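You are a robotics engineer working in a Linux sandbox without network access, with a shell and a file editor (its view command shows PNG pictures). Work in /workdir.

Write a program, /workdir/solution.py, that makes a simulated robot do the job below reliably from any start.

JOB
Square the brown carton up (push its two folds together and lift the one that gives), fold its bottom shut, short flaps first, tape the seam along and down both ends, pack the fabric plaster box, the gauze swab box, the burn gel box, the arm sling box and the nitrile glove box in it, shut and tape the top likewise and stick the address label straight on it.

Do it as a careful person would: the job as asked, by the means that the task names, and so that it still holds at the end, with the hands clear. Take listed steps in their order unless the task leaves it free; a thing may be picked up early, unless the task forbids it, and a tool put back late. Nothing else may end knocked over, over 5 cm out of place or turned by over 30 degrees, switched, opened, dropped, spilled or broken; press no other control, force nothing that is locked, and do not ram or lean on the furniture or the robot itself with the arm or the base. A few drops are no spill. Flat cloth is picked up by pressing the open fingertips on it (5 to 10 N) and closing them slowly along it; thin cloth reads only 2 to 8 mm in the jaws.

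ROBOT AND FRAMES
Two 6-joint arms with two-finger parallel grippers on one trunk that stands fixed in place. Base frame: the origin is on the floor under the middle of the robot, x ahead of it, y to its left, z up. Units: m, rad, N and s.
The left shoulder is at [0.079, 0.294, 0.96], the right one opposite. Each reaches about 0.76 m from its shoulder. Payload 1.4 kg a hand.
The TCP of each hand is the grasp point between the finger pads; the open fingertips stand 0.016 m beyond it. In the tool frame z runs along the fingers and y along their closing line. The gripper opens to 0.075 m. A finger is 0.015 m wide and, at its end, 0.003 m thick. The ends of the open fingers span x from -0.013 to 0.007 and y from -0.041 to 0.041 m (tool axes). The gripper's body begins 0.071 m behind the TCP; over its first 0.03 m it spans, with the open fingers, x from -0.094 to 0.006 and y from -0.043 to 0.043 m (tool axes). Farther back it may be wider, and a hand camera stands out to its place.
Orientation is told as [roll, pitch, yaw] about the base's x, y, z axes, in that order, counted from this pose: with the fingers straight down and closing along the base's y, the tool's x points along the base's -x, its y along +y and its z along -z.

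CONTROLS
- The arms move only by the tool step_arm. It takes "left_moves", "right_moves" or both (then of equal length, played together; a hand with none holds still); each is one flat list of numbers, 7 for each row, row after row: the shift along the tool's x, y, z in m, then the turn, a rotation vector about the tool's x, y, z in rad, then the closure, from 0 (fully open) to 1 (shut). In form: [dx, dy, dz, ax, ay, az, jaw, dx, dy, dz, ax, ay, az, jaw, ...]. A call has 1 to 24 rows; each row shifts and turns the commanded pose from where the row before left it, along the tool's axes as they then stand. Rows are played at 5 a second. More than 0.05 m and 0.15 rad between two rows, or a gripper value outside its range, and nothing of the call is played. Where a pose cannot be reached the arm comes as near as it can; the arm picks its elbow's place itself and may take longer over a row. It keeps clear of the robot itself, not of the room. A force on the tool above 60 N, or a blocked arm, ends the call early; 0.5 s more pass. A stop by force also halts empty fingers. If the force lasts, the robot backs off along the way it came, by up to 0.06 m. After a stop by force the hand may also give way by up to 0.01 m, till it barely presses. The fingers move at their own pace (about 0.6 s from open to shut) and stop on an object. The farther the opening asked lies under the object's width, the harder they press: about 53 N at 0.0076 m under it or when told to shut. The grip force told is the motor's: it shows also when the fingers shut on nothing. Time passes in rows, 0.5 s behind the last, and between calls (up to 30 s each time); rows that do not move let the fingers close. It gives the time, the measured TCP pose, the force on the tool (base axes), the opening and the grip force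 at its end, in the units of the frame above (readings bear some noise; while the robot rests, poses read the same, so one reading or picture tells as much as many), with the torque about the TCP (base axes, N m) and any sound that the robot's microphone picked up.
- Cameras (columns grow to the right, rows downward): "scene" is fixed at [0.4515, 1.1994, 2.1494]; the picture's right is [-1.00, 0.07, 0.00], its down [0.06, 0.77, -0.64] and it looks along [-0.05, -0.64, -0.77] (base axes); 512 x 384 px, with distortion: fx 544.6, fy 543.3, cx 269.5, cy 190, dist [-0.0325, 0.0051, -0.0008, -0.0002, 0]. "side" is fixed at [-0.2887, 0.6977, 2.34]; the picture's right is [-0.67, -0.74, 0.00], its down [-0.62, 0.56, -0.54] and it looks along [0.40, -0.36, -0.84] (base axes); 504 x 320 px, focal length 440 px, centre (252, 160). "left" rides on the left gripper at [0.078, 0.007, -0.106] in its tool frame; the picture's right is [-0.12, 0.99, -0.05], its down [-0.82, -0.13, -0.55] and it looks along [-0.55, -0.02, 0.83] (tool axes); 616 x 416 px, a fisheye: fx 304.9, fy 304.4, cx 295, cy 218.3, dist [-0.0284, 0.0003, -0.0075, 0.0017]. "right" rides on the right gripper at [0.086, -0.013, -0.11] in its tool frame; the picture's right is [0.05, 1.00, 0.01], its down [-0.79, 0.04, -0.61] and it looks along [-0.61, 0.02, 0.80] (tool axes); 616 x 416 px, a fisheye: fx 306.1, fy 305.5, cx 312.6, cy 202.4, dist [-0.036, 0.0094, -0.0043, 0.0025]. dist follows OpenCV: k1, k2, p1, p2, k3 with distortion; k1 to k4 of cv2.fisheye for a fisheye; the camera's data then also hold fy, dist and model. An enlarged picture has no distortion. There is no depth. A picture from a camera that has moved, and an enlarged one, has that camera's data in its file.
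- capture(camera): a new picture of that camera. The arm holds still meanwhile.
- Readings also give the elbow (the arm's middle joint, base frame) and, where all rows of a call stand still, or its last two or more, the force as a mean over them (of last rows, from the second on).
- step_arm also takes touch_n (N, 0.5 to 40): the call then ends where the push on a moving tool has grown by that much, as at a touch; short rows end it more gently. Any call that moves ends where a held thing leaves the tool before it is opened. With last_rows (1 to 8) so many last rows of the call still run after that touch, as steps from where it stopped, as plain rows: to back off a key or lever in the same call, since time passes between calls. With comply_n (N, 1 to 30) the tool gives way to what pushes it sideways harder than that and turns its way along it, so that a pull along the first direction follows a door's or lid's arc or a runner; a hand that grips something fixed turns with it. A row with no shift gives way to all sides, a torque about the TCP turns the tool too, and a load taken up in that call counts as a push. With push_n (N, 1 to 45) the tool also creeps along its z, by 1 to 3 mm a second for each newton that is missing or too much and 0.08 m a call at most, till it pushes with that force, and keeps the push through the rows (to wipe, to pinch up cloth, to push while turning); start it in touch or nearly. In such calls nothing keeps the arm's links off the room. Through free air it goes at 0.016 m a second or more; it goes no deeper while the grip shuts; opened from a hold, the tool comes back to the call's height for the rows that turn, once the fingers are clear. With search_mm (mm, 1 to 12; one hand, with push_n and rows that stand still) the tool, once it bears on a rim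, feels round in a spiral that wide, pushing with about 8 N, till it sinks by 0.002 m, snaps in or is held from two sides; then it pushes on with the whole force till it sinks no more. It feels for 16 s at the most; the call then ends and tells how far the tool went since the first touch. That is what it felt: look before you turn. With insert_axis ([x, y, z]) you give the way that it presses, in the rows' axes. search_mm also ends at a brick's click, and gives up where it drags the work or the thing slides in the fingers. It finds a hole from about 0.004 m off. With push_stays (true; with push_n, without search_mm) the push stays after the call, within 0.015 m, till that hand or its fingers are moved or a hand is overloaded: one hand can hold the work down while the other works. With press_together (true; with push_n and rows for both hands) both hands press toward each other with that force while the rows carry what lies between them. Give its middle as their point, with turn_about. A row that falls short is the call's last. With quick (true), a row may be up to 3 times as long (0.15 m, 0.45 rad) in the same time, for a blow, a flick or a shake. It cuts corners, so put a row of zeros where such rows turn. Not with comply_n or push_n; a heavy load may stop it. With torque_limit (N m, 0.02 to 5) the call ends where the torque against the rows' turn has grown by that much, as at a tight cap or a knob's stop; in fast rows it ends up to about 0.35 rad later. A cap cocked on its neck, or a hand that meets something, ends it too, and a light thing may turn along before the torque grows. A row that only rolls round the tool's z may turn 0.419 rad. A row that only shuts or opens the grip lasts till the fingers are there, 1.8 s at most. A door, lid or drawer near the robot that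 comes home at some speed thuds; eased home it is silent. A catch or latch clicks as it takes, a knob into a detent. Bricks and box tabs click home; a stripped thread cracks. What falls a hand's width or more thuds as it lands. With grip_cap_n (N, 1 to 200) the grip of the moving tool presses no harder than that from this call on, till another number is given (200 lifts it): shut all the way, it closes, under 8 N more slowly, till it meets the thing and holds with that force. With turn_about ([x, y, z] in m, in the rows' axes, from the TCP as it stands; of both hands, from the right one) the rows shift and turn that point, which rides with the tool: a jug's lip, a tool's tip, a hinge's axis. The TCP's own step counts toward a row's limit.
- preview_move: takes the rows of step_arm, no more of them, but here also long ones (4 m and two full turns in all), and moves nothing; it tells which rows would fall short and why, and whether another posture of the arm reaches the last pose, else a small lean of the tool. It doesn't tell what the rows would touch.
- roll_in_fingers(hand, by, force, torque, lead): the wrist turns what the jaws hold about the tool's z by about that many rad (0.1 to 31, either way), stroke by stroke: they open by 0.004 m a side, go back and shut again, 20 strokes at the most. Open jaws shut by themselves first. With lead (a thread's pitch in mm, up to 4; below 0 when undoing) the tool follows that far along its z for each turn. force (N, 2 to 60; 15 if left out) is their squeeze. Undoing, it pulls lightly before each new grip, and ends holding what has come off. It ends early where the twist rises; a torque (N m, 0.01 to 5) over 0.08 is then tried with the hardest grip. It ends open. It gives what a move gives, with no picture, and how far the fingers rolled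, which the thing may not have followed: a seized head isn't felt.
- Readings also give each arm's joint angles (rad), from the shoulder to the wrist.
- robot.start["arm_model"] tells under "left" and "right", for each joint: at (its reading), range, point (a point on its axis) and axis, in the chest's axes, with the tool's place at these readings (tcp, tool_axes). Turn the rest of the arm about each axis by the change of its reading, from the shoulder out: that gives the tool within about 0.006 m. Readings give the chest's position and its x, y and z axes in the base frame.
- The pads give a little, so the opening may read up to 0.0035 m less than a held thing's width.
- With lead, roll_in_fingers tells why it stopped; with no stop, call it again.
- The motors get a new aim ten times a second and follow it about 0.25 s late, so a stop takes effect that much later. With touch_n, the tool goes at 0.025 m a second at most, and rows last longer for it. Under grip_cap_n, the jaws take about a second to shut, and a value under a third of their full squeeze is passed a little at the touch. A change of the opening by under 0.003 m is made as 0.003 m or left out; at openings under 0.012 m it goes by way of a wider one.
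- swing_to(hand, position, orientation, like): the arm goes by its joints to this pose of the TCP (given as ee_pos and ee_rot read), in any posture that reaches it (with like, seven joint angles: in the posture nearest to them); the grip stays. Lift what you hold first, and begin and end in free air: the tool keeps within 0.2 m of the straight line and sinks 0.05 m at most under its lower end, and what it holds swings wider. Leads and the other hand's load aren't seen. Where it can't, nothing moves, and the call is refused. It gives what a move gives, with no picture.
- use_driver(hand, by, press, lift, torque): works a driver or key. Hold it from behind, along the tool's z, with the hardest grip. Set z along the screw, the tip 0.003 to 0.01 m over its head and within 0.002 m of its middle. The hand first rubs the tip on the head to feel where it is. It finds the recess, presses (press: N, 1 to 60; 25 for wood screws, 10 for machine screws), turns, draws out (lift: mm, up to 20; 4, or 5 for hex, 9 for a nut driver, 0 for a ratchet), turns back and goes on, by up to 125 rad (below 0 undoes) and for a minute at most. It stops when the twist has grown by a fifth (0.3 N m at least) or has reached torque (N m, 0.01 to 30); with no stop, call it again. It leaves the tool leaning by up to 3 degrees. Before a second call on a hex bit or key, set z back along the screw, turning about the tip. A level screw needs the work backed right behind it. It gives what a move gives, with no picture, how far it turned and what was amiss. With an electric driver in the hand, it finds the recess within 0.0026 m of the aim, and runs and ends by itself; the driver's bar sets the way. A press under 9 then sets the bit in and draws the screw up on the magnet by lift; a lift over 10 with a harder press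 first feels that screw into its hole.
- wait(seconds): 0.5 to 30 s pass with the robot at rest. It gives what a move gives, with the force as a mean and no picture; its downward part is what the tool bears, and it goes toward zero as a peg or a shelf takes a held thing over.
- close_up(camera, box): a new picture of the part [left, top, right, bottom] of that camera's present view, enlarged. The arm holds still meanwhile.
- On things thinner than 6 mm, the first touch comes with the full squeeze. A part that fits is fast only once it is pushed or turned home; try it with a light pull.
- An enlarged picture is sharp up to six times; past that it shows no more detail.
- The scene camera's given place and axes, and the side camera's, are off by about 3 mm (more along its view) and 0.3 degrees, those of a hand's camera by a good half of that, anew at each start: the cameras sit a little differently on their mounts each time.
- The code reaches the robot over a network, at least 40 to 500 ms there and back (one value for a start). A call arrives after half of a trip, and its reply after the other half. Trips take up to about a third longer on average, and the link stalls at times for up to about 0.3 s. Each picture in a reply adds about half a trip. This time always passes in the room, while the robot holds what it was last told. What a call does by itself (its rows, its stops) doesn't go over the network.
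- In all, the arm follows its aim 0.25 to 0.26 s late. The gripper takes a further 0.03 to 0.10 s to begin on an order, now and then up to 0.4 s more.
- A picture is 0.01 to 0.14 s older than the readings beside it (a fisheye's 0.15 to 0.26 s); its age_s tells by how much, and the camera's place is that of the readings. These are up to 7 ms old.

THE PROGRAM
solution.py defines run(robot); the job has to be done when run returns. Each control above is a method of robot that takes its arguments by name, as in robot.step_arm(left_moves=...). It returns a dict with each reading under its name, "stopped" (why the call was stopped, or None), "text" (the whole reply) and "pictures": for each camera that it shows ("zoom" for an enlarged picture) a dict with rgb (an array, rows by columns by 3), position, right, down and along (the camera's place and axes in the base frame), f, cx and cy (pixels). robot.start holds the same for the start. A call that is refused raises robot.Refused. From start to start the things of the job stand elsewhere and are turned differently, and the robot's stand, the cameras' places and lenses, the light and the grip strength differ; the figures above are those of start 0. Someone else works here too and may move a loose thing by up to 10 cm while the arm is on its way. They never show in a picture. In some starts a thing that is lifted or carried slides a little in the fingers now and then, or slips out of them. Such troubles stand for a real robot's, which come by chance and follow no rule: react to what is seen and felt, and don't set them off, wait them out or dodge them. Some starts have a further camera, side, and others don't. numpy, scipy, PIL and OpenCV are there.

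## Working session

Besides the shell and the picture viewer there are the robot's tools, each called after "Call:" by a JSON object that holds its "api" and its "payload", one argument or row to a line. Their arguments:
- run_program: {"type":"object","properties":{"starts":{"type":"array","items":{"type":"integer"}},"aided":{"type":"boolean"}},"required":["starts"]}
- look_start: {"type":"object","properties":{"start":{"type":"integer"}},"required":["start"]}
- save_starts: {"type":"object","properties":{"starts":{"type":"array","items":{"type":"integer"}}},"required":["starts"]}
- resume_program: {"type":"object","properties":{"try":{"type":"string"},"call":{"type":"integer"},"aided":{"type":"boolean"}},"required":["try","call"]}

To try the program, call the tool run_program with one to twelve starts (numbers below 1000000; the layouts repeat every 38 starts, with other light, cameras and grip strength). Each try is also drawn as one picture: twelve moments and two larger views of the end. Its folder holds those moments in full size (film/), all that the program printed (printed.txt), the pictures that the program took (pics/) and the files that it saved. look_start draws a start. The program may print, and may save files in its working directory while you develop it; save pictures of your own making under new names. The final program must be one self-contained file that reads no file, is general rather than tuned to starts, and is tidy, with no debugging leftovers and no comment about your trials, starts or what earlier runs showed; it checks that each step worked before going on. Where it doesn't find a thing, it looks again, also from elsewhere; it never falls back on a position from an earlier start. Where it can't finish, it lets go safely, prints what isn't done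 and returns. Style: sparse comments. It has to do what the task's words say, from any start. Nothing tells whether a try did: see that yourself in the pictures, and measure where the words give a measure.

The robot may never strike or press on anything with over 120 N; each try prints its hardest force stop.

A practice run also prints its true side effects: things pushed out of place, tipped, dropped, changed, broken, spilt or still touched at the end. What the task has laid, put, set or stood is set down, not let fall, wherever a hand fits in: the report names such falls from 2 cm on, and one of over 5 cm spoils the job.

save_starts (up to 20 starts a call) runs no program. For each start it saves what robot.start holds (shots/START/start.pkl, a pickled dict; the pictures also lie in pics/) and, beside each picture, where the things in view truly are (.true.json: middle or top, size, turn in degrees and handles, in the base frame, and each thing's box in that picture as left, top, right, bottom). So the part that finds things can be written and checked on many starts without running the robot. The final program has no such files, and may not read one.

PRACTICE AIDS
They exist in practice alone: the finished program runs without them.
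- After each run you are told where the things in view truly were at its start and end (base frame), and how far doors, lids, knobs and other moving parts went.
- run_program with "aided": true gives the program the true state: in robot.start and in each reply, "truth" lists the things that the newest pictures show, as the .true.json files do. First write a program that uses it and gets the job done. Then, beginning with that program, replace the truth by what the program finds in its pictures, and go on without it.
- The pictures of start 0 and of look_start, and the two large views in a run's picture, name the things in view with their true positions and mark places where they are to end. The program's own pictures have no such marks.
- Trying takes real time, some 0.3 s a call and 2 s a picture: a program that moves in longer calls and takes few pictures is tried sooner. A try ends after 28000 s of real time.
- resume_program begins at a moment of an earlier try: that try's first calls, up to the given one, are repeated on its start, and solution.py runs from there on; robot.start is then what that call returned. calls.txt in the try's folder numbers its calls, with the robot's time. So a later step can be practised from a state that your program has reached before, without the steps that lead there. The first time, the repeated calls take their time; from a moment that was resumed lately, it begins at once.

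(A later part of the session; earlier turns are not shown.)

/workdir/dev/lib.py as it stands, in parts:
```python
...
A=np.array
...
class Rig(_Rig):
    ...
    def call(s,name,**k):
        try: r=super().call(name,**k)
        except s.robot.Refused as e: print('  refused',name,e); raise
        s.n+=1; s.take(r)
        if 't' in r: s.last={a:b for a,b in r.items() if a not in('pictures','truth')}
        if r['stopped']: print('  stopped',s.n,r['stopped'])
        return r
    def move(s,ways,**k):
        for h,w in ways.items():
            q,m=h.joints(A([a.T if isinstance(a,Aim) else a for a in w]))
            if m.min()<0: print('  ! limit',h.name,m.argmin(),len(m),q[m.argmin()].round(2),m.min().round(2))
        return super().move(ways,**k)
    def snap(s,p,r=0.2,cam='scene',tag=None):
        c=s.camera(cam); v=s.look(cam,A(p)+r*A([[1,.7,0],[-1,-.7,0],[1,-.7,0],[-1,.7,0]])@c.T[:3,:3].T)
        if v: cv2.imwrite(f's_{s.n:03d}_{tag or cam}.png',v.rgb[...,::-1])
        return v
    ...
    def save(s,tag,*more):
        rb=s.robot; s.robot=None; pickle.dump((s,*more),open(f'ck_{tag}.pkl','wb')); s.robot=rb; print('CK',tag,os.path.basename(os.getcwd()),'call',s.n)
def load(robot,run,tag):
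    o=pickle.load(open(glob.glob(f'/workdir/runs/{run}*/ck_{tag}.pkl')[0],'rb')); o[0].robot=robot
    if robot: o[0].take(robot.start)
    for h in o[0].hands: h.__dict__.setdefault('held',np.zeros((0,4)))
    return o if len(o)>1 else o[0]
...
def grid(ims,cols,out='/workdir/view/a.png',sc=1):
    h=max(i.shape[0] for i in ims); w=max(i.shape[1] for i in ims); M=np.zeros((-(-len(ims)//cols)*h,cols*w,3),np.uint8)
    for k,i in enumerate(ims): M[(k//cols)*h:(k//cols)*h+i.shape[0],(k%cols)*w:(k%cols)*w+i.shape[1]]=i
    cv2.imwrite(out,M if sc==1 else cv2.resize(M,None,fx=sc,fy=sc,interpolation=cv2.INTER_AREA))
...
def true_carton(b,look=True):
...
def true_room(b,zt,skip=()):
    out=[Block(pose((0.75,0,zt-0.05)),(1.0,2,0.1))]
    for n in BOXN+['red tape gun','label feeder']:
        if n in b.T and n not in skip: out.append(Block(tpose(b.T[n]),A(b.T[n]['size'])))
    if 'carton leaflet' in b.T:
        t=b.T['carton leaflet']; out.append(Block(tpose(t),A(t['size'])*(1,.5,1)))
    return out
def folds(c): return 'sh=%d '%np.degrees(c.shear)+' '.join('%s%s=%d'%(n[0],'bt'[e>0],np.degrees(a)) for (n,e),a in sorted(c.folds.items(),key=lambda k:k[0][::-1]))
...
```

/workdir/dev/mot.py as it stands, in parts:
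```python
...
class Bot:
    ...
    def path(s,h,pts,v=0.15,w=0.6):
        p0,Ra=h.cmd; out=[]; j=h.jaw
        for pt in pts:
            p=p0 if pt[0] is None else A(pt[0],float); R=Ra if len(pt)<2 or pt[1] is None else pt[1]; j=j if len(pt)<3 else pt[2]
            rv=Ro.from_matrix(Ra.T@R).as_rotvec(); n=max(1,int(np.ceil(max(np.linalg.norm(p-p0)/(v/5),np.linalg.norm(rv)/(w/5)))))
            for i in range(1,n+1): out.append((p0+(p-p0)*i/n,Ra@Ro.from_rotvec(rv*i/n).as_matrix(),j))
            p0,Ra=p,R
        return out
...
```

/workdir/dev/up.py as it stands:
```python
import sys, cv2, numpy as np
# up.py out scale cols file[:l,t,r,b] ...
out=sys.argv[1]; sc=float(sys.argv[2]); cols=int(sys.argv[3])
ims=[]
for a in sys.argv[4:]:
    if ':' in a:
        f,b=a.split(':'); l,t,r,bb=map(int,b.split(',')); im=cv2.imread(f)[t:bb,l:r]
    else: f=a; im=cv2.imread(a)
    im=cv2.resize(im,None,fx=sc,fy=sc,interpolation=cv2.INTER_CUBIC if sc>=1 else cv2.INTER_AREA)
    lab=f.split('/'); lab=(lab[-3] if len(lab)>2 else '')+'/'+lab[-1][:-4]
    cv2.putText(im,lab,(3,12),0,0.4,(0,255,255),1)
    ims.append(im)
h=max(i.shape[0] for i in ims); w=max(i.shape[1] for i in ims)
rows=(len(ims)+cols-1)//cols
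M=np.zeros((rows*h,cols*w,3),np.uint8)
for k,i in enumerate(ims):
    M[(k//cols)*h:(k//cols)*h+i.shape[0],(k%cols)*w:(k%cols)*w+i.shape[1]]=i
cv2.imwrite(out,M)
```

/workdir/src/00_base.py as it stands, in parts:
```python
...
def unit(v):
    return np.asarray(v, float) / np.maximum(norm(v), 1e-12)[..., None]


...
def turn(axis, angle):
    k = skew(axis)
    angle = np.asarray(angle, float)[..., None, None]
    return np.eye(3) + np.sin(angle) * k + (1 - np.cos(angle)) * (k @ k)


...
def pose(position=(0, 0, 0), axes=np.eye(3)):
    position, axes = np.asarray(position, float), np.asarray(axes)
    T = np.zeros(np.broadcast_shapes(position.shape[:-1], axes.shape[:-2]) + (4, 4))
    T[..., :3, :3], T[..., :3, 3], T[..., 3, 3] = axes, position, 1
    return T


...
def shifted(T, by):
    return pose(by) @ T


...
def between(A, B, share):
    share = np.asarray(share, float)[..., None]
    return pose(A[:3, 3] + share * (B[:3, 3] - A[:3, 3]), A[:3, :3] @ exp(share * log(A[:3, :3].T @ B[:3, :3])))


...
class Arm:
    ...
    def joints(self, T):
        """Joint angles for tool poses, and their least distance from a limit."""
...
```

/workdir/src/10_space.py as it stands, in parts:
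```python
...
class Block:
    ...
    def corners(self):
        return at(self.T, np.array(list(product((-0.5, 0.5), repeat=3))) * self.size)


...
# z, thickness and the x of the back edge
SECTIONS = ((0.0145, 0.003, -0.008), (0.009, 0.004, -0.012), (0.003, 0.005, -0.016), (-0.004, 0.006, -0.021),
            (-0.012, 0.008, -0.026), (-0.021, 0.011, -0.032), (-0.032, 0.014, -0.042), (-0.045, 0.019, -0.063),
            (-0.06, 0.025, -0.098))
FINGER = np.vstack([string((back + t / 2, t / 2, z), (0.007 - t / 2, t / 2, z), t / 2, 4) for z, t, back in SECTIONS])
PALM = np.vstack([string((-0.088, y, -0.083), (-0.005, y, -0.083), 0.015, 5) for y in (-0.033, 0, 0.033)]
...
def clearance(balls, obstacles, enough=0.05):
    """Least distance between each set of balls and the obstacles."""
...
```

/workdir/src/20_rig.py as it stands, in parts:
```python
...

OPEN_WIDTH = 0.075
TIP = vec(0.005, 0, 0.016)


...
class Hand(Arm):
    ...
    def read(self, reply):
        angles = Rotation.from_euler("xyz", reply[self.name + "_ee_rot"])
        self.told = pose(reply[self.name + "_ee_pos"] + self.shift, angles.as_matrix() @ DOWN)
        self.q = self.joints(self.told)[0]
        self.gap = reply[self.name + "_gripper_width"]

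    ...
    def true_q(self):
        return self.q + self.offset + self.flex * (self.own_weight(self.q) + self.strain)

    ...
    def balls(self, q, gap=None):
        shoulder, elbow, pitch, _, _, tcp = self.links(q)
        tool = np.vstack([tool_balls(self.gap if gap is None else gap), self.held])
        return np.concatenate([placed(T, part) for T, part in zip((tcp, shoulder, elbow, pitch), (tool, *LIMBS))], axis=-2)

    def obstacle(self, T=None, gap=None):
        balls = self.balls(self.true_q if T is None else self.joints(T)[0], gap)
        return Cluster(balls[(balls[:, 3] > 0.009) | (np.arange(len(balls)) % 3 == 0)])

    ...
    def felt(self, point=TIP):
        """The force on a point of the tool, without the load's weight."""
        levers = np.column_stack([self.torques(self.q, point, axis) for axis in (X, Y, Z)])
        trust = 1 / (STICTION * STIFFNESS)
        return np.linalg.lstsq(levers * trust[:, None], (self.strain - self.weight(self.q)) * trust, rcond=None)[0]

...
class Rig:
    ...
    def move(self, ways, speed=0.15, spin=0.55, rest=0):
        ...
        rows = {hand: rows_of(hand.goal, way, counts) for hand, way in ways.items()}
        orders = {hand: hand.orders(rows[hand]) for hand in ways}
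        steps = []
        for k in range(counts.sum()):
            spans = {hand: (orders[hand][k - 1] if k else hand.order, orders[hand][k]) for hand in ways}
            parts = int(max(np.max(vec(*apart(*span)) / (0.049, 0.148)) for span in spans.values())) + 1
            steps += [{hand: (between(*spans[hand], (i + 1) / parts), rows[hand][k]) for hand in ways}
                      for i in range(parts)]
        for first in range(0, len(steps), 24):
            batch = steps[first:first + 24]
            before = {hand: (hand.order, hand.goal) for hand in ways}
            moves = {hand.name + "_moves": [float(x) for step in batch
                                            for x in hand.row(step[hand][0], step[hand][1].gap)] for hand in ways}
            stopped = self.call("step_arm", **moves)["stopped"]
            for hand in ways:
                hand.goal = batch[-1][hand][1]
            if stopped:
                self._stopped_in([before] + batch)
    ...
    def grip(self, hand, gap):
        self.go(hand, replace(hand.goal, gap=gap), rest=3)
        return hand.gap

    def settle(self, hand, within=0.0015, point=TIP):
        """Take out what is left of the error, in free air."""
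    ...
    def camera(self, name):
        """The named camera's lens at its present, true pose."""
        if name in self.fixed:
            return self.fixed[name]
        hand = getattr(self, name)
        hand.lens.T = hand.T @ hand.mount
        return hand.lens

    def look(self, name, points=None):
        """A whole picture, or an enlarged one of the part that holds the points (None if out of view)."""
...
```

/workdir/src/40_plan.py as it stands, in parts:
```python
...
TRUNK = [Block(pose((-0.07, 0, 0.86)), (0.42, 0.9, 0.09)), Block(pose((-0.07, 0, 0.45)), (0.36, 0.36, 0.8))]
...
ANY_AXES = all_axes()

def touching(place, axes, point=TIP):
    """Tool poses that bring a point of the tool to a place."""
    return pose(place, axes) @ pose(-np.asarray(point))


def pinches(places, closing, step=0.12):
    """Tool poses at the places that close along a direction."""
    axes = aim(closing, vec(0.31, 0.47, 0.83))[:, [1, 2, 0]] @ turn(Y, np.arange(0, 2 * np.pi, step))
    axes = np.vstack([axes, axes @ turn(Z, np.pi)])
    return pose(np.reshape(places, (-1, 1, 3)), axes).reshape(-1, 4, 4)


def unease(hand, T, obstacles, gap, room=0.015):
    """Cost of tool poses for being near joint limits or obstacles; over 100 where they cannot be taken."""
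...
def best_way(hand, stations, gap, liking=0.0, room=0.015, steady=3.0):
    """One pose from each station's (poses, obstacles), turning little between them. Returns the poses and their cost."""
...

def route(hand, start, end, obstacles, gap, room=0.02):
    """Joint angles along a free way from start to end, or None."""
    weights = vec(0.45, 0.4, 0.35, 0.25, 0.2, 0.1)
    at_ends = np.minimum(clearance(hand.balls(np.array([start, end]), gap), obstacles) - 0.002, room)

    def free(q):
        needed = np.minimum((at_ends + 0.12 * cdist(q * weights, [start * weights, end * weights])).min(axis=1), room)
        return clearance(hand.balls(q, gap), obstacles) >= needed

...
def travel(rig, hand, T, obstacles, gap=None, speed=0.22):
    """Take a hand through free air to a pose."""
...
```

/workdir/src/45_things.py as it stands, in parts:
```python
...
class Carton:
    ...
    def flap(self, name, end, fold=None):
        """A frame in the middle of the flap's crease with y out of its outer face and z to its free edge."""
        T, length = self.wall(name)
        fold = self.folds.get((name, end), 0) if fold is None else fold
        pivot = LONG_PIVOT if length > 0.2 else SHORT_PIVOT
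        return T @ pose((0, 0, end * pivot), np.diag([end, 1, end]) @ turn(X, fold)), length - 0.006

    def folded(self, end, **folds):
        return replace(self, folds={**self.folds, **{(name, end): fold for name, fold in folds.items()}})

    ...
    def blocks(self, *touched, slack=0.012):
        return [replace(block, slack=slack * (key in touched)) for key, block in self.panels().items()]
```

View /workdir/view/a.png

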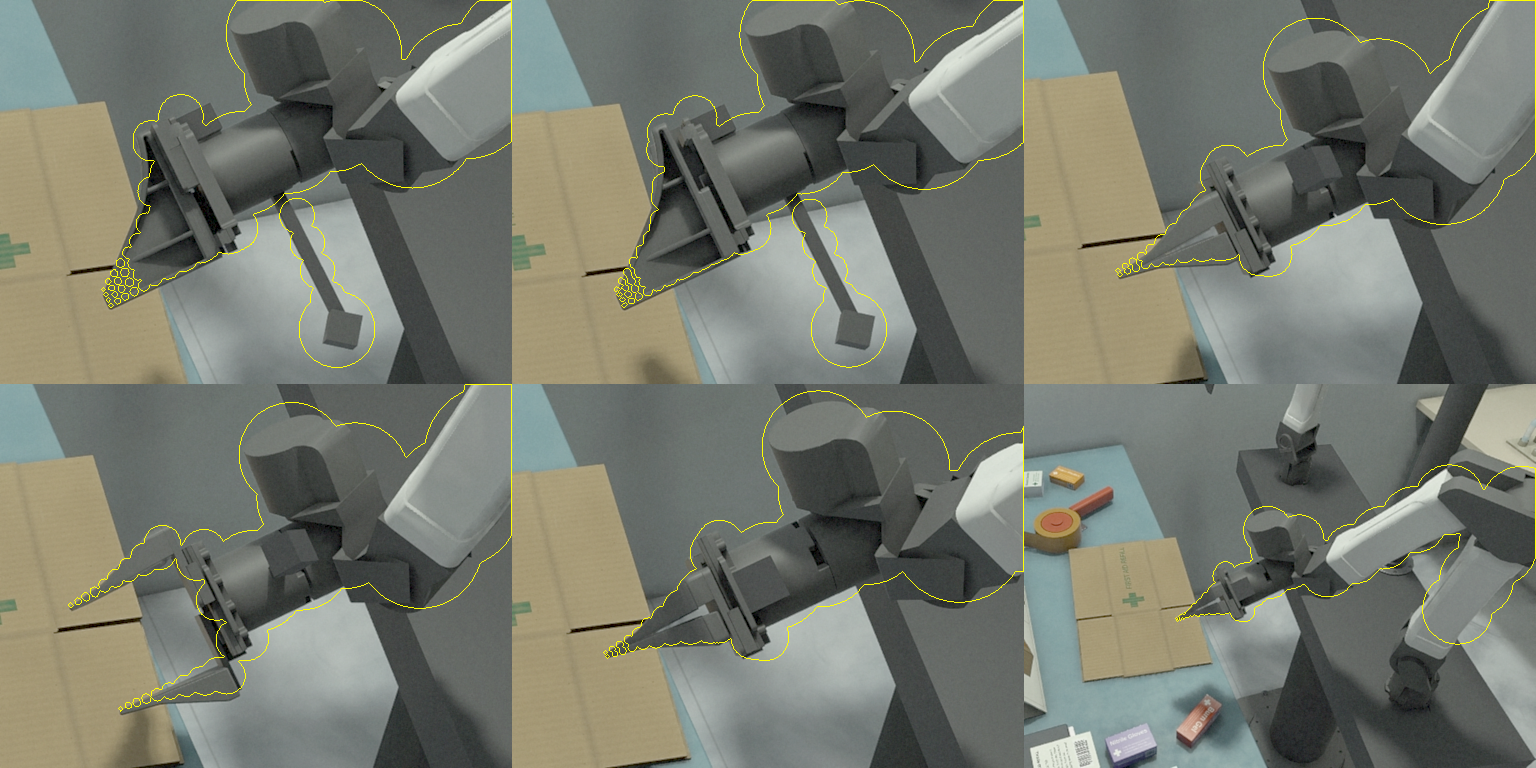

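```bash
cd /workdir && python3 - <<'EOF'
s=open('/workdir/src/10_space.py').read()
i=s.index("SECTIONS ="); j=s.index("FINGER =")
s=s[:i]+'''SECTIONS = ((0.0145, 0.003, -0.008), (0.009, 0.004, -0.014), (0.003, 0.005, -0.019), (-0.004, 0.007, -0.025),
            (-0.012, 0.011, -0.032), (-0.022, 0.015, -0.039), (-0.033, 0.019, -0.05), (-0.046, 0.023, -0.072),
            (-0.06, 0.026, -0.098))
'''+s[j:]
open('/workdir/src/10_space.py','w').write(s)
EOF
cat > solution.py <<'EOF'
import sys; sys.path.insert(0,'/workdir/dev')
from lib import *
def run(robot):
    b=rig=load(robot,'019','rel'); np.set_printoptions(precision=1); L,R=rig.hands
    c=true_carton(b); room=true_room(b,0.747)
    def pr(t):
        c=true_carton(b); print(t,folds(c),'c',c.T[:3,3]*1000,L.felt(),at(inv(c.flap('left',BOTTOM)[0]),L.T[:3,3])*1000,L.gap,clearance(L.balls(L.true_q[None]),c.blocks())*1000); return c
    F=c.flap('left',BOTTOM)[0]; pr('0')
    (T,),cost=best_way(L,[(pinches(at(F,[(x,0,0.062) for x in(-.04,-.02,0,.02,.04)]),F[:3,1]),room+TRUNK+c.blocks())],0.03); print(cost,T[:3,2])
    travel(b,L,T@pose((0,0,-0.04)),room+c.blocks(),0.03); pr('trav'); b.go(L,T@pose((0,0,-0.02)),speed=0.05); pr('half'); b.go(L,T,speed=0.05); pr('in'); b.settle(L); pr('set'); print(b.grip(L,0)); pr('grip')
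EOF
```

```text
(no output)
```

Call:
{"api": "resume_program", "payload": {
  "try": "019_start8",
  "call": 113,
  "aided": true
}}

```text
start 8: the program ran to its end; ended at 210 s after 23 calls; force stops 0; side effects: none; picture: runs/025_start8/film.png
truly, at the start (base frame, m): brown carton middle [0.467, 0.027, 0.748], turned -87.0 degrees; fabric plaster box middle [0.605, -0.509, 0.759], turned 144.0 degrees; brown carton inside top [0.423, 0.025, 0.825], turned -87.0 degrees; gauze swab box middle [0.694, -0.484, 0.765], turned -92.0 degrees; burn gel box middle [0.388, 0.255, 0.761], turned 44.0 degrees; arm sling box middle [0.472, 0.371, 0.761], turned 14.0 degrees; nitrile glove box middle [0.511, 0.288, 0.762], turned -165.0 degrees; address label middle [0.616, 0.325, 0.822], turned -79.0 degrees; brown carton right bottom flap middle [0.391, -0.162, 0.751], turned to -0.0 degrees (shut 90.0, open 0.0); brown carton back bottom flap middle [0.385, -0.127, 0.758], turned to 0.0 degrees (shut 90.0, open 0.0); red tape gun middle [0.604, -0.306, 0.776], turned 36.0 degrees; brown carton back wall middle [0.474, -0.123, 0.758], turned to 178.0 degrees (shut 90.0, open 0.0)
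truly, at the end (base frame, m): brown carton middle [0.485, 0.053, 0.748], turned -79.0 degrees; fabric plaster box middle [0.605, -0.509, 0.759], turned 144.0 degrees; gauze swab box middle [0.694, -0.484, 0.765], turned -92.0 degrees; burn gel box middle [0.386, 0.258, 0.761], turned 48.0 degrees; arm sling box middle [0.472, 0.371, 0.761], turned 14.0 degrees; nitrile glove box middle [0.511, 0.29, 0.762], turned -166.0 degrees; address label middle [0.616, 0.325, 0.822], turned -79.0 degrees; brown carton left bottom flap middle [0.384, 0.131, 0.824], turned to 1.5 degrees (shut 90.0, open 0.0); brown carton right bottom flap middle [0.426, -0.088, 0.823], turned to -0.0 degrees (shut 90.0, open 0.0); brown carton right wall middle [0.509, -0.072, 0.823], turned to 78.2 degrees (shut 90.0, open 0.0); brown carton left wall middle [0.467, 0.148, 0.824], turned to 78.2 degrees (shut 90.0, open 0.0); brown carton front bottom flap middle [0.398, 0.036, 0.749], turned to 0.1 degrees (shut 90.0, open 0.0); brown carton right top flap middle [0.592, -0.056, 0.823], turned to -0.0 degrees (shut 90.0, open 0.0); brown carton back wall middle [0.491, 0.023, 0.899], turned to 101.8 degrees (shut 90.0, open 0.0); brown carton back bottom flap middle [0.403, 0.006, 0.899], turned to -0.0 degrees (shut 90.0, open 0.0); brown carton left top flap middle [0.55, 0.164, 0.824], turned to -0.0 degrees (shut 90.0, open 0.0)
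truly, parts that move: brown carton right bottom flap turns from 90 (shut) to 0 (open) degrees: -0 at the start, -0 to -0 on the way, -0 at the end; brown carton back bottom flap turns from 90 (shut) to 0 (open) degrees: 0 at the start, 0 to 0 on the way, -0 at the end; brown carton back wall turns from 90 (shut) to 0 (open) degrees: 178 at the start, 91.4 to 178 on the way, 101.8 at the end; brown carton right wall turns from 90 (shut) to 0 (open) degrees: 88.6 at the start, 78.2 to 88.6 on the way, 78.2 at the end; brown carton right top flap turns from 90 (shut) to 0 (open) degrees: -0 at the start, -0 to -0 on the way, -0 at the end; brown carton left wall turns from 90 (shut) to 0 (open) degrees: 88.6 at the start, 78.2 to 88.6 on the way, 78.2 at the end; brown carton left top flap turns from 90 (shut) to 0 (open) degrees: -0 at the start, -0 to -0 on the way, -0 at the end; brown carton left bottom flap turns from 90 (shut) to 0 (open) degrees: -0 at the start, -0 to 1.8 on the way, 1.5 at the end
0 sh=88 bb=0 fb=0 lb=0 rb=0 bt=0 ft=0 lt=0 rt=0 c [475.6  63.8 825. ] [-0.5 -0.1 -0.3] [ 51.1 162.  -47.3] 0.0 [50.]
3.4767253888111442 [ 0.9  0.1 -0.4]
trav sh=80 bb=0 fb=0 lb=1 rb=0 bt=0 ft=0 lt=0 rt=0 c [475.2  60.6 825.3] [ 1.2  0.5 -1.2] [-26.7  18.5  92.1] 0.0299 [-0.4]
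half sh=79 bb=0 fb=0 lb=1 rb=0 bt=0 ft=0 lt=0 rt=0 c [477.5  59.2 825.3] [ 0.3  0.3 -0.2] [-36.5  20.3  77.3] 0.0299 [-1.6]
in sh=78 bb=0 fb=0 lb=1 rb=0 bt=0 ft=0 lt=0 rt=0 c [482.6  55.7 825.1] [-1.2  0.3  0.7] [-46.2  22.9  64.1] 0.0299 [-2.9]
set sh=78 bb=0 fb=0 lb=1 rb=0 bt=0 ft=0 lt=0 rt=0 c [485.   52.9 825.2] [ 0.8  0.1 -0.8] [-39.9  23.2  60.1] 0.0299 [-2.6]
0.0
grip sh=78 bb=0 fb=0 lb=1 rb=0 bt=0 ft=0 lt=0 rt=0 c [485.   52.9 825.2] [ 0.6  0.1 -0.7] [-41.   24.5  61.1] 0.0 [12.2]
```

```bash
cd /workdir && python3 - <<'EOF'
s=open('/workdir/src/40_plan.py').read()
s=s.replace("(at_ends + 0.12 * cdist","(at_ends + 0.15 * cdist").replace("def route(hand, start, end, obstacles, gap, room=0.02)","def route(hand, start, end, obstacles, gap, room=0.025)")
s=s.replace('''def touching(''','''def facing(direction, within):
    return ANY_AXES[ANY_AXES[:, :, 2] @ unit(direction) > np.cos(within)]


def touching(''')
s+='''

def stand_off(hand, T, obstacles, gap=None, way=None, room=0.028):
    """The nearest pose in free air behind this one, or in a given direction from it."""
    backed = shifted(T, np.arange(0.02, 0.16, 0.01)[:, None] * (-T[:3, 2] if way is None else unit(way)))
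    q, margin = hand.joints(backed)
    return backed[np.argmax(clearance(hand.balls(q, gap), obstacles, room) - np.cumsum(margin < 0.04))]


def reach(rig, hand, T, obstacles, gap=None, way=None):
    """Travel to a stand-off, and ease in from there."""
    travel(rig, hand, stand_off(hand, T, obstacles, gap, way), obstacles, gap)
    rig.go(hand, T, speed=0.06)
    rig.settle(hand, 0.002)


def withdraw(rig, hand, obstacles, way=None):
    hand.trim = np.zeros(6)
    rig.go(hand, stand_off(hand, hand.goal.T, obstacles, None, way), speed=0.07)
'''
open('/workdir/src/40_plan.py','w').write(s)
EOF
cat > solution.py <<'EOF'
import sys; sys.path.insert(0,'/workdir/dev')
from lib import *
def run(robot):
    b=rig=load(robot,'019','rel'); np.set_printoptions(precision=1); L,R=rig.hands
    c=true_carton(b); room=true_room(b,0.747)
    F=c.flap('left',BOTTOM)[0]
    (T,),cost=best_way(L,[(pinches(at(F,[(x,0,0.058) for x in(-.01,0,.01)]),F[:3,1]),room+TRUNK+c.blocks())],0.03); print(cost,T[:3,2])
    reach(b,L,T,room+c.blocks(),0.03); print(b.grip(L,0)); c=true_carton(b)
    st=[]; angs=list(range(-15,151,15)); ns=[]
    for a in angs:
        k=c.folded(BOTTOM,right=rad(max(a,0))); F=k.flap('right',BOTTOM,rad(a))[0]; ns.append(F[:3,1])
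        st.append((touching(at(F,(0,0.004,0.055)),facing(-F[:3,1],1.1)),room+TRUNK+k.blocks(('right',BOTTOM))+[L.obstacle()]))
    w,cost=best_way(R,st,0); print(cost)
    reach(b,R,w[0],room+c.blocks(),0); b.save('f',w,ns)
    def pr(t):
        c=true_carton(b); F=c.flap('right',BOTTOM)[0]; print(t,round(b.t),folds(c)[:30],'c',c.T[:3,3]*1000,'tip',at(inv(F),at(R.T,TIP))*1000,R.felt()@F[:3,:3],L.felt()@F[:3,:3]); return c
    f=1.5
    for th,t in((45,0),(90,0),(90,0),(90,20),(120,0),(150,0),(150,10)):
        k=angs.index(th); fs=[f*ns[i]*(i>1) for i in range(k+1)]
        b.move({R:[Aim(w[i],0,-fs[i]) for i in range(k+1)],L:[replace(L.goal,push=x) for x in fs]},speed=0.07)
        if t: b.call('wait',seconds=t)
        pr((th,t))
        b.move({R:w[k::-1],L:[L.goal.T]},speed=0.1); print('    ->',folds(true_carton(b))[:30])
    for k in range(2): b.call('wait',seconds=30); pr('w')
    b.snap(c.T[:3,3],0.25)
EOF
```

```text
(no output)
```

Call:
{"api": "resume_program", "payload": {
  "try": "019_start8",
  "call": 113,
  "aided": true
}}

```text
start 8: the program ran to its end; ended at 364 s after 68 calls; force stops 0; side effects: rc carton right bottom is still touched; picture: runs/026_start8/film.png
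truly, at the start (base frame, m): brown carton middle [0.467, 0.027, 0.748], turned -87.0 degrees; fabric plaster box middle [0.605, -0.509, 0.759], turned 144.0 degrees; brown carton inside top [0.423, 0.025, 0.825], turned -87.0 degrees; gauze swab box middle [0.694, -0.484, 0.765], turned -92.0 degrees; burn gel box middle [0.388, 0.255, 0.761], turned 44.0 degrees; arm sling box middle [0.472, 0.371, 0.761], turned 14.0 degrees; nitrile glove box middle [0.511, 0.288, 0.762], turned -165.0 degrees; address label middle [0.616, 0.325, 0.822], turned -79.0 degrees; brown carton right bottom flap middle [0.391, -0.162, 0.751], turned to -0.0 degrees (shut 90.0, open 0.0); brown carton back bottom flap middle [0.385, -0.127, 0.758], turned to 0.0 degrees (shut 90.0, open 0.0); red tape gun middle [0.604, -0.306, 0.776], turned 36.0 degrees; brown carton back wall middle [0.474, -0.123, 0.758], turned to 178.0 degrees (shut 90.0, open 0.0)
truly, at the end (base frame, m): brown carton middle [0.537, 0.133, 0.752], turned -103.0 degrees; fabric plaster box middle [0.605, -0.509, 0.759], turned 144.0 degrees; brown carton inside top [0.491, 0.143, 0.827], turned -103.0 degrees; gauze swab box middle [0.694, -0.484, 0.765], turned -92.0 degrees; burn gel box middle [0.385, 0.26, 0.761], turned 50.0 degrees; arm sling box middle [0.472, 0.371, 0.761], turned 14.0 degrees; nitrile glove box middle [0.518, 0.313, 0.762], turned 176.0 degrees; address label middle [0.618, 0.328, 0.822], turned -79.0 degrees; brown carton right bottom flap middle [0.436, 0.078, 0.818], turned to 4.0 degrees (shut 90.0, open 0.0); brown carton right wall middle [0.518, 0.057, 0.822], turned to 116.6 degrees (shut 90.0, open 0.0); brown carton front bottom flap middle [0.451, 0.152, 0.749], turned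 to 0.4 degrees (shut 90.0, open 0.0); brown carton back bottom flap middle [0.462, 0.219, 0.882], turned to 6.8 degrees (shut 90.0, open 0.0); brown carton right top flap middle [0.601, 0.038, 0.824], turned to -0.0 degrees (shut 90.0, open 0.0); brown carton left bottom flap middle [0.485, 0.295, 0.817], turned to -1.5 degrees (shut 90.0, open 0.0); brown carton back wall middle [0.548, 0.199, 0.89], turned to 63.4 degrees (shut 90.0, open 0.0); brown carton front top flap middle [0.624, 0.113, 0.754], turned to -1.6 degrees (shut 90.0, open 0.0)
truly, parts that move: brown carton right bottom flap turns from 90 (shut) to 0 (open) degrees: -0 at the start, -0 to 4.7 on the way, 4 at the end; brown carton back bottom flap turns from 90 (shut) to 0 (open) degrees: 0 at the start, 0 to 7.5 on the way, 6.8 at the end; brown carton back wall turns from 90 (shut) to 0 (open) degrees: 178 at the start, 55.1 to 178 on the way, 63.4 at the end; brown carton right wall turns from 90 (shut) to 0 (open) degrees: 88.6 at the start, 86.7 to 124.9 on the way, 116.6 at the end; brown carton right top flap turns from 90 (shut) to 0 (open) degrees: -0 at the start, -0 to -0 on the way, -0 at the end; brown carton left wall turns from 90 (shut) to 0 (open) degrees: 88.6 at the start, 86.7 to 124.9 on the way, 124.9 at the end; brown carton left top flap turns from 90 (shut) to 0 (open) degrees: -0 at the start, -0 to -0 on the way, -0 at the end; brown carton left bottom flap turns from 90 (shut) to 0 (open) degrees: -0 at the start, -2.1 to -0 on the way, -1.5 at the end
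104.4095926349425 [ 0.9  0.1 -0.4]
0.0
20.483710713801862
CK f 026_start8 call 127
(45, 0) 214 sh=88 bb=5 fb=1 lb=-1 rb=0 bt= c [489.4 105.4 825.1] tip [-6.4  8.9 12. ] [-0.5  0.5  0.2] [ 4.3 -0.8 -1.4]
    -> sh=88 bb=5 fb=1 lb=-1 rb=0 bt=
(90, 0) 223 sh=92 bb=5 fb=1 lb=-1 rb=2 bt= c [505.1 122.2 825.1] tip [-1.7 22.  -1.4] [ 1.  -1.5  4.2] [ 4.4 -0.3 -1.8]
    -> sh=92 bb=5 fb=0 lb=-1 rb=2 bt=
(90, 0) 228 sh=105 bb=5 fb=0 lb=0 rb=3 bt= c [515.3 137.8 825.7] tip [ 1.8 17.5 -6.5] [ 5.4 -4.9  0.1] [ 4.2 -0.7 -2.9]
    -> sh=88 bb=5 fb=0 lb=0 rb=1 bt=0
(90, 20) 259 sh=94 bb=5 fb=0 lb=0 rb=2 bt=0 c [525.4 156.1 825.2] tip [-1.2 20.4  6.2] [ 5.2 -4.2 -0.1] [ 7.4  0.  -5.8]
    -> sh=88 bb=5 fb=0 lb=0 rb=1 bt=0
(120, 0) 271 sh=92 bb=5 fb=0 lb=0 rb=2 bt=0 c [536.3 159.9 825.1] tip [ 6.4 21.5 11.4] [ 17.  -18.9  -7.7] [ 7.   0.8 -4.7]
    -> sh=92 bb=5 fb=0 lb=0 rb=2 bt=0
(150, 0) 278 sh=114 bb=6 fb=0 lb=0 rb=3 bt= c [544.4 128.  829.6] tip [14.  20.4 11.7] [ 10.6 -22.7  -8.8] [ 5.8 -0.1 -4.2]
    -> sh=107 bb=5 fb=0 lb=0 rb=3 bt=
(150, 10) 296 sh=124 bb=7 fb=0 lb=-2 rb=4 bt c [543.1 119.  830.4] tip [18.8 13.1 -1.3] [  7.9 -33.5 -18.7] [ 5.7 -0.8 -5.4]
    -> sh=116 bb=6 fb=0 lb=-1 rb=4 bt
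w 330 sh=116 bb=6 fb=0 lb=-1 rb=4 bt c [534.9 133.3 828.9] tip [ 0.4 22.5 -2.2] [  3.9 108.7 123.4] [ 6.1 -1.9 -6.8]
w 362 sh=116 bb=6 fb=0 lb=-1 rb=4 bt c [535.  133.3 828.8] tip [ 0.5 22.5 -2.3] [  3.9 109.  123.2] [ 6.1 -1.9 -6.8]
```

```bash
cd /workdir && cat > src/60_carton.py <<'EOF'


# ---------------------------------------------------------------- turning the carton

def lowest(carton):
    return min(block.corners[:, 2].min() for block in carton.blocks())


def resting(carton, T, height):
    carton = replace(carton, T=T)
    return replace(carton, T=shifted(T, (height - lowest(carton)) * Z))


def end_wall(carton, hand):
    return max(("left", "right"), key=lambda name: carton.wall(name)[0][1, 1] * hand.side)


def clasp(hand, stages, obstacles, gap):
    """The best pose, in the carton's frame, for open fingertips on an end wall through all stages, and its cost."""
    name = end_wall(stages[0], hand)
    wall = inv(stages[0].T) @ stages[0].wall(name)[0]
    axes = np.array([aim(-Y, X) @ turn(Z, roll) @ turn(Y, lean)
                     for roll, lean in product(np.arange(36) * np.pi / 18, np.arange(-0.9, 0.61, 0.1))])
    edge = np.where(axes[:, 1, :1] < 0, TIP, vec(-0.007, 0, 0.016))
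    holds = wall @ touching((0, CARD / 2, 0), axes, edge)
    cost = sum(unease(hand, stage.T @ holds, obstacles + stage.blocks(name) * (stage is stages[0]), gap) for stage in stages)
    return holds[cost.argmin()], cost.min()


def turning_way(carton, T, table):
    shares = np.linspace(0, 1, 7)
    return [carton] + [resting(carton, B, table + 0.015) for B in between(carton.T, T, shares)] + [resting(carton, T, table)]


def carry(rig, stages, room, force=9.0, gap=0.06):
    holds = {hand: clasp(hand, stages, room + TRUNK, gap)[0] for hand in rig.hands}
    names = {hand: end_wall(stages[0], hand) for hand in rig.hands}

    def aims(stage, push, off=0.0):
        out = {hand: stage.wall(names[hand])[0][:3, 1] for hand in rig.hands}
        return {hand: Aim(shifted(stage.T @ holds[hand], off * out[hand]), gap, -push * out[hand]) for hand in rig.hands}

    def move(*steps, **how):
        return rig.move({hand: [step[hand] for step in steps] for hand in rig.hands}, **how)

    for hand, near in aims(stages[0], 0, 0.03).items():
        travel(rig, hand, near.T, room + stages[0].blocks(), gap)
    move(aims(stages[0], 0), aims(stages[0], force), speed=0.04)
    move(*[aims(stage, force) for stage in stages[1:]], speed=0.08, spin=0.35)
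    move(aims(stages[-1], 0), aims(stages[-1], 0, 0.03), speed=0.04)
EOF
cat > dev/t.py <<'EOF'
import sys; sys.path.insert(0,'/workdir/dev')
from lib import *
b=load(None,'019','rel'); c=true_carton(b,False)
L,R=b.hands; room=true_room(b,0.747)
for x,y in((.46,0.0),(.40,0),(.52,0)):
  T=pose((x,y,0.9),aim(-Z,-Y))
  st=turning_way(c,T,0.747)
  for h in b.hands:
    H,cost=clasp(h,st,room+TRUNK,0.06); print(h.name,cost,(st[0].T@H)[:3,2],(st[-1].T@H)[:3,2],h.joints(A([s.T@H for s in st]))[1],h.joints(A([s.T@H for s in st]))[0][[0,-1]].ravel())
EOF
python3 dev/t.py
```

```text
left 3.883712069057153 [ 0.491 -0.857 -0.155] [-0.156 -0.918 -0.366] [0.136 0.19  0.472 0.463 0.444 0.418 0.385 0.186 0.231] [ 0.035  0.84   2.454 -1.399  1.063  1.543 -0.078  0.994  1.069  1.304  1.186  1.436]
right 2.960780867049866 [ 0.409  0.896 -0.172] [-0.173  0.83  -0.531] [0.367 0.402 0.409 0.397 0.398 0.409 0.422 0.419 0.428] [ 0.159  1.008  2.037 -1.168 -0.961  1.621  0.011  0.848  1.519  1.074 -0.982  1.631]
left 3.2274075589451203 [ 0.463 -0.86  -0.216] [-0.217 -0.916 -0.337] [0.409 0.468 0.465 0.454 0.435 0.408 0.374 0.183 0.227] [ 0.036  0.727  2.435 -1.126  1.067  1.506 -0.087  0.872  1.347  1.308  1.198  1.422]
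right 2.684940291843923 [ 0.288  0.933 -0.218] [-0.218  0.883 -0.415] [0.448 0.498 0.535 0.503 0.471 0.444 0.424 0.334 0.382] [ 0.26   0.781  2.276 -1.087 -0.974 -1.428  0.101  0.698  1.59   1.153 -1.121 -1.319]
left 10.452422259989216 [ 0.331 -0.942 -0.058] [-0.058 -0.979 -0.196] [0.058 0.099 0.221 0.225 0.221 0.208 0.188 0.163 0.163] [ 0.098  0.98   2.308 -1.477  1.324  1.638 -0.036  1.191  0.79   1.278  1.372  1.513]
right 3.347413047978886 [ 0.409  0.896 -0.172] [-0.173  0.83  -0.531] [0.367 0.402 0.412 0.404 0.408 0.419 0.429 0.192 0.231] [ 0.159  1.008  2.037 -1.168 -0.961  1.621  0.009  1.087  1.053  1.304 -0.982  1.628]
```

```bash
cd /workdir && cat > solution.py <<'EOF'
import sys; sys.path.insert(0,'/workdir/dev')
from lib import *
def run(robot):
    b=rig=load(robot,'019','rel'); np.set_printoptions(precision=3); L,R=rig.hands
    c=true_carton(b); room=true_room(b,0.747)
    carry(b,turning_way(c,pose((0.44,0,0.9),aim(-Z,-Y)),0.747),room)
    c=true_carton(b); print(c.T,folds(c))
    b.snap(c.T[:3,3],0.3); b.save('up')
EOF
```

```text
(no output)
```

Call:
{"api": "resume_program", "payload": {
  "try": "019_start8",
  "call": 113,
  "aided": true
}}

```text
start 8: the program ran to its end; ended at 215 s after 15 calls; force stops 0; side effects: none; picture: runs/027_start8/film.png
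truly, at the start (base frame, m): brown carton middle [0.467, 0.027, 0.748], turned -87.0 degrees; fabric plaster box middle [0.605, -0.509, 0.759], turned 144.0 degrees; brown carton inside top [0.423, 0.025, 0.825], turned -87.0 degrees; gauze swab box middle [0.694, -0.484, 0.765], turned -92.0 degrees; burn gel box middle [0.388, 0.255, 0.761], turned 44.0 degrees; arm sling box middle [0.472, 0.371, 0.761], turned 14.0 degrees; nitrile glove box middle [0.511, 0.288, 0.762], turned -165.0 degrees; address label middle [0.616, 0.325, 0.822], turned -79.0 degrees; brown carton right bottom flap middle [0.391, -0.162, 0.751], turned to -0.0 degrees (shut 90.0, open 0.0); brown carton back bottom flap middle [0.385, -0.127, 0.758], turned to 0.0 degrees (shut 90.0, open 0.0); red tape gun middle [0.604, -0.306, 0.776], turned 36.0 degrees; brown carton back wall middle [0.474, -0.123, 0.758], turned to 178.0 degrees (shut 90.0, open 0.0)
truly, at the end (base frame, m): brown carton middle [0.392, 0.075, 0.748], turned -81.0 degrees; fabric plaster box middle [0.605, -0.509, 0.759], turned 144.0 degrees; brown carton inside top [0.348, 0.068, 0.825], turned -81.0 degrees; gauze swab box middle [0.694, -0.484, 0.765], turned -92.0 degrees; burn gel box middle [0.386, 0.258, 0.761], turned 48.0 degrees; arm sling box middle [0.472, 0.371, 0.761], turned 14.0 degrees; nitrile glove box middle [0.511, 0.29, 0.762], turned -166.0 degrees; address label middle [0.616, 0.325, 0.822], turned -79.0 degrees; brown carton left top flap middle [0.465, 0.159, 0.815], turned to 0.0 degrees (shut 90.0, open 0.0); brown carton left wall middle [0.381, 0.146, 0.815], turned to 57.8 degrees (shut 90.0, open 0.0); brown carton right wall middle [0.416, -0.075, 0.813], turned to 57.8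 degrees (shut 90.0, open 0.0); brown carton right top flap middle [0.5, -0.062, 0.813], turned to -0.0 degrees (shut 90.0, open 0.0); brown carton right bottom flap middle [0.332, -0.088, 0.813], turned to -0.0 degrees (shut 90.0, open 0.0); brown carton front top flap middle [0.48, 0.088, 0.749], turned to 1.1 degrees (shut 90.0, open 0.0); brown carton back top flap middle [0.492, 0.01, 0.878], turned to 0.9 degrees (shut 90.0, open 0.0); brown carton back wall middle [0.405, -0.004, 0.879], turned to 122.2 degrees (shut 90.0, open 0.0)
truly, parts that move: brown carton right bottom flap turns from 90 (shut) to 0 (open) degrees: -0 at the start, -0 to -0 on the way, -0 at the end; brown carton back bottom flap turns from 90 (shut) to 0 (open) degrees: 0 at the start, 0 to 0 on the way, 0 at the end; brown carton back wall turns from 90 (shut) to 0 (open) degrees: 178 at the start, 91.4 to 178 on the way, 122.2 at the end; brown carton right wall turns from 90 (shut) to 0 (open) degrees: 88.6 at the start, 56.1 to 88.6 on the way, 57.8 at the end; brown carton right top flap turns from 90 (shut) to 0 (open) degrees: -0 at the start, -0 to -0 on the way, -0 at the end; brown carton left wall turns from 90 (shut) to 0 (open) degrees: 88.6 at the start, 56.1 to 88.7 on the way, 57.8 at the end; brown carton left top flap turns from 90 (shut) to 0 (open) degrees: -0 at the start, -0 to -0 on the way, 0 at the end; brown carton left bottom flap turns from 90 (shut) to 0 (open) degrees: -0 at the start, -0 to -0 on the way, -0 at the end
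[[ 0.156 -0.001  0.988  0.392]
 [-0.988 -0.001  0.156  0.075]
 [ 0.001 -1.    -0.002  0.825]
 [ 0.     0.     0.     1.   ]] sh=57 bb=0 fb=0 lb=0 rb=0 bt=0 ft=1 lt=0 rt=0
CK up 027_start8 call 128
```

```bash
cd /workdir && python3 dev/up.py view/a.png 0.6 4 $(ls runs/027_start8/film/*.png | tail -5 | head -3) runs/027_start8/s_*.png
```

```text
(no output)
```

View /workdir/view/a.png

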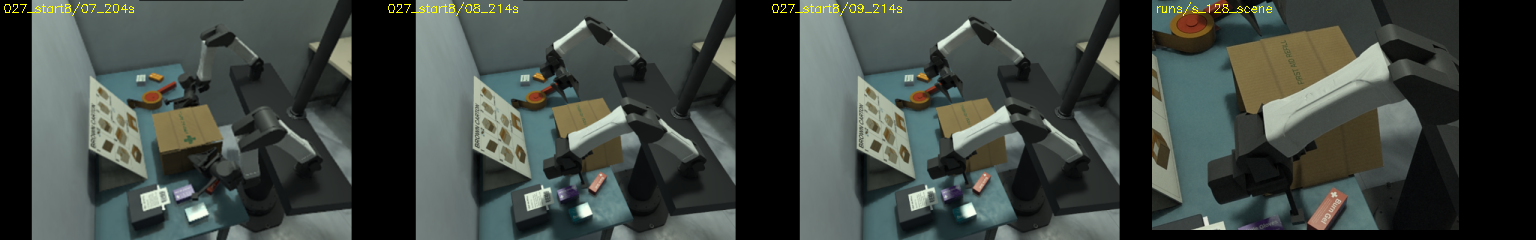

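```bash
cd /workdir && python3 - <<'EOF'
s=open('/workdir/src/20_rig.py').read()
s=s.replace("range(0, len(steps), 24)","range(0, len(steps), MOST_ROWS)").replace("first:first + 24]","first:first + MOST_ROWS]").replace("OPEN_WIDTH = 0.075\n","OPEN_WIDTH = 0.075\nMOST_ROWS = 24\n")
open('/workdir/src/20_rig.py','w').write(s)
s=open('/workdir/dev/lib.py').read()
s=s.replace("""        if r['stopped']: print('  stopped',s.n,r['stopped'])
""","""        if r['stopped']: print('  stopped',s.n,r['stopped'])
        if TR and name=='step_arm':
            n=s.n; txt=TR['fn']() if TR['fn'] else ''
            for cam in TR['cams']:
                c=s.camera(cam); p=TR['p']() if callable(TR['p']) else TR['p']
                v=s.look(cam,A(p)+TR['r']*A([[1,.7,0],[-1,-.7,0],[1,-.7,0],[-1,.7,0]])@c.T[:3,:3].T) if cam in s.fixed else s.look(cam)
                im=cv2.resize((255*(v.rgb[...,::-1]/255.)**.7).astype(np.uint8),(TR['w'],TR['w']*3//4),interpolation=cv2.INTER_AREA); cv2.putText(im,str(n),(2,12),0,.45,(0,255,255),1); TR['ims'].append(im)
            if txt: print(n,txt)
""")
s+='''TR={}
def trace(p,r=0.3,cams=('scene',),fn=None,rows=24,w=320):
    TR.update(p=p,r=r,cams=cams,fn=fn,w=w); TR.setdefault('ims',[]); globals()['MOST_ROWS']=rows
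def untrace(cols=5):
    if TR.get('ims'): grid(TR['ims'],cols); grid(TR['ims'],cols,'trace.png')
    TR.clear(); globals()['MOST_ROWS']=24
def mm(v): return (np.asarray(v)*1000).round().astype(int)
def cstate(b):
    c=true_carton(b); return '%s c%s x%s z%s L%s R%s'%(folds(c),mm(c.T[:3,3]),c.T[:3,0].round(2),c.T[:3,2].round(2),b.left.felt().round(1),b.right.felt().round(1))
'''
open('/workdir/dev/lib.py','w').write(s)
EOF
cat > solution.py <<'EOF'
import sys; sys.path.insert(0,'/workdir/dev')
from lib import *
def run(robot):
    b=rig=load(robot,'019','rel'); np.set_printoptions(precision=3); L,R=rig.hands
    c=true_carton(b); room=true_room(b,0.747)
    trace(c.T[:3,3],0.3,fn=lambda:cstate(b))
    carry(b,turning_way(c,pose((0.44,0,0.9),aim(-Z,-Y)),0.747),room)
    untrace()
EOF
```

```text
(no output)
```

Call:
{"api": "resume_program", "payload": {
  "try": "019_start8",
  "call": 113,
  "aided": true
}}

```text
start 8: the program ran to its end; ended at 229 s after 42 calls; force stops 0; side effects: rc carton back top is still touched; picture: runs/028_start8/film.png
truly, at the start (base frame, m): brown carton middle [0.467, 0.027, 0.748], turned -87.0 degrees; fabric plaster box middle [0.605, -0.509, 0.759], turned 144.0 degrees; brown carton inside top [0.423, 0.025, 0.825], turned -87.0 degrees; gauze swab box middle [0.694, -0.484, 0.765], turned -92.0 degrees; burn gel box middle [0.388, 0.255, 0.761], turned 44.0 degrees; arm sling box middle [0.472, 0.371, 0.761], turned 14.0 degrees; nitrile glove box middle [0.511, 0.288, 0.762], turned -165.0 degrees; address label middle [0.616, 0.325, 0.822], turned -79.0 degrees; brown carton right bottom flap middle [0.391, -0.162, 0.751], turned to -0.0 degrees (shut 90.0, open 0.0); brown carton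 back bottom flap middle [0.385, -0.127, 0.758], turned to 0.0 degrees (shut 90.0, open 0.0); red tape gun middle [0.604, -0.306, 0.776], turned 36.0 degrees; brown carton back wall middle [0.474, -0.123, 0.758], turned to 178.0 degrees (shut 90.0, open 0.0)
truly, at the end (base frame, m): brown carton middle [0.42, 0.058, 0.753], turned -82.0 degrees; fabric plaster box middle [0.605, -0.509, 0.759], turned 144.0 degrees; gauze swab box middle [0.694, -0.484, 0.765], turned -92.0 degrees; burn gel box middle [0.386, 0.258, 0.761], turned 48.0 degrees; arm sling box middle [0.472, 0.371, 0.761], turned 14.0 degrees; nitrile glove box middle [0.511, 0.29, 0.762], turned -166.0 degrees; address label middle [0.616, 0.325, 0.822], turned -79.0 degrees; brown carton back wall middle [0.433, 0.065, 0.906], turned to 88.3 degrees (shut 90.0, open 0.0); brown carton back top flap middle [0.521, 0.078, 0.898], turned to 0.4 degrees (shut 90.0, open 0.0); brown carton left wall middle [0.41, 0.172, 0.83], turned to 91.7 degrees (shut 90.0, open 0.0); brown carton left top flap middle [0.493, 0.184, 0.822], turned to 0.4 degrees (shut 90.0, open 0.0); brown carton right wall middle [0.443, -0.049, 0.83], turned to 91.7 degrees (shut 90.0, open 0.0); brown carton right bottom flap middle [0.359, -0.062, 0.838], turned to -0.0 degrees (shut 90.0, open 0.0); brown carton back bottom flap middle [0.346, 0.051, 0.914], turned to 0.0 degrees (shut 90.0, open 0.0); brown carton left bottom flap middle [0.326, 0.159, 0.838], turned to -0.0 degrees (shut 90.0, open 0.0); brown carton right top flap middle [0.527, -0.037, 0.822], turned to -0.5 degrees (shut 90.0, open 0.0)
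truly, parts that move: brown carton right bottom flap turns from 90 (shut) to 0 (open) degrees: -0 at the start, -0 to -0 on the way, -0 at the end; brown carton back bottom flap turns from 90 (shut) to 0 (open) degrees: 0 at the start, 0 to 0 on the way, 0 at the end; brown carton back wall turns from 90 (shut) to 0 (open) degrees: 178 at the start, 88.3 to 178 on the way, 88.3 at the end; brown carton right wall turns from 90 (shut) to 0 (open) degrees: 88.6 at the start, 72.9 to 91.7 on the way, 91.7 at the end; brown carton right top flap turns from 90 (shut) to 0 (open) degrees: -0 at the start, -0.5 to -0 on the way, -0.5 at the end; brown carton left wall turns from 90 (shut) to 0 (open) degrees: 88.6 at the start, 72.9 to 91.7 on the way, 91.7 at the end; brown carton left top flap turns from 90 (shut) to 0 (open) degrees: -0 at the start, -0 to 0.4 on the way, 0.4 at the end; brown carton left bottom flap turns from 90 (shut) to 0 (open) degrees: -0 at the start, -0 to -0 on the way, -0 at the end
116 sh=88 bb=0 fb=0 lb=0 rb=0 bt=0 ft=0 lt=0 rt=0 c[476  64 825] x[ 0.14 -0.99  0.  ] z[0.99 0.14 0.  ] L[-0.4 -0.2 -0.4] R[-0.1 -0.2  0.2]
120 sh=88 bb=0 fb=0 lb=0 rb=0 bt=0 ft=0 lt=0 rt=0 c[476  64 825] x[ 0.14 -0.99  0.  ] z[0.99 0.14 0.  ] L[ 0.5 -0.3 -0.8] R[-0.1 -0.2  0.2]
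124 sh=88 bb=0 fb=0 lb=0 rb=0 bt=0 ft=0 lt=0 rt=0 c[476  64 825] x[ 0.14 -0.99  0.  ] z[0.99 0.14 0.  ] L[-0.8  0.2 -0.3] R[-0.1 -0.2  0.2]
128 sh=88 bb=0 fb=0 lb=0 rb=0 bt=0 ft=0 lt=0 rt=0 c[476  64 825] x[ 0.14 -0.99  0.  ] z[0.99 0.14 0.  ] L[-0.5  0.  -0.3] R[-0.5 -0.3  0.1]
132 sh=88 bb=0 fb=0 lb=0 rb=0 bt=0 ft=0 lt=0 rt=0 c[476  64 825] x[ 0.14 -0.99  0.  ] z[0.99 0.14 0.  ] L[-0.5  0.  -0.3] R[-0.3 -0.3  0.1]
136 sh=88 bb=0 fb=0 lb=0 rb=0 bt=0 ft=0 lt=0 rt=0 c[476  64 825] x[ 0.14 -0.99  0.  ] z[0.99 0.14 0.  ] L[-0.5  0.  -0.3] R[ 0.4  0.4 -0.1]
140 sh=88 bb=0 fb=0 lb=0 rb=0 bt=0 ft=0 lt=0 rt=0 c[476  63 825] x[ 0.14 -0.99  0.  ] z[ 0.99  0.14 -0.  ] L[-0.2  8.6  0.1] R[ 2.7 -7.2 -0.2]
144 sh=76 bb=0 fb=0 lb=0 rb=0 bt=0 ft=0 lt=0 rt=0 c[420  58 826] x[ 0.15 -0.99 -0.  ] z[ 0.99  0.15 -0.01] L[ 1.1 -1.1  0.1] R[ 1.3  0.8 -0.6]
148 sh=72 bb=0 fb=0 lb=0 rb=0 bt=0 ft=0 lt=0 rt=0 c[421  58 827] x[ 0.15 -0.99 -0.  ] z[ 0.99  0.15 -0.02] L[ 1.7 -1.4  3.1] R[ 0.8 -3.2  3.2]
152 sh=91 bb=0 fb=0 lb=0 rb=0 bt=0 ft=0 lt=0 rt=0 c[427  59 830] x[ 0.15 -0.99 -0.  ] z[ 0.98  0.15 -0.09] L[ 0.4 -2.   9.1] R[ 0.6  0.1 -0. ]
```

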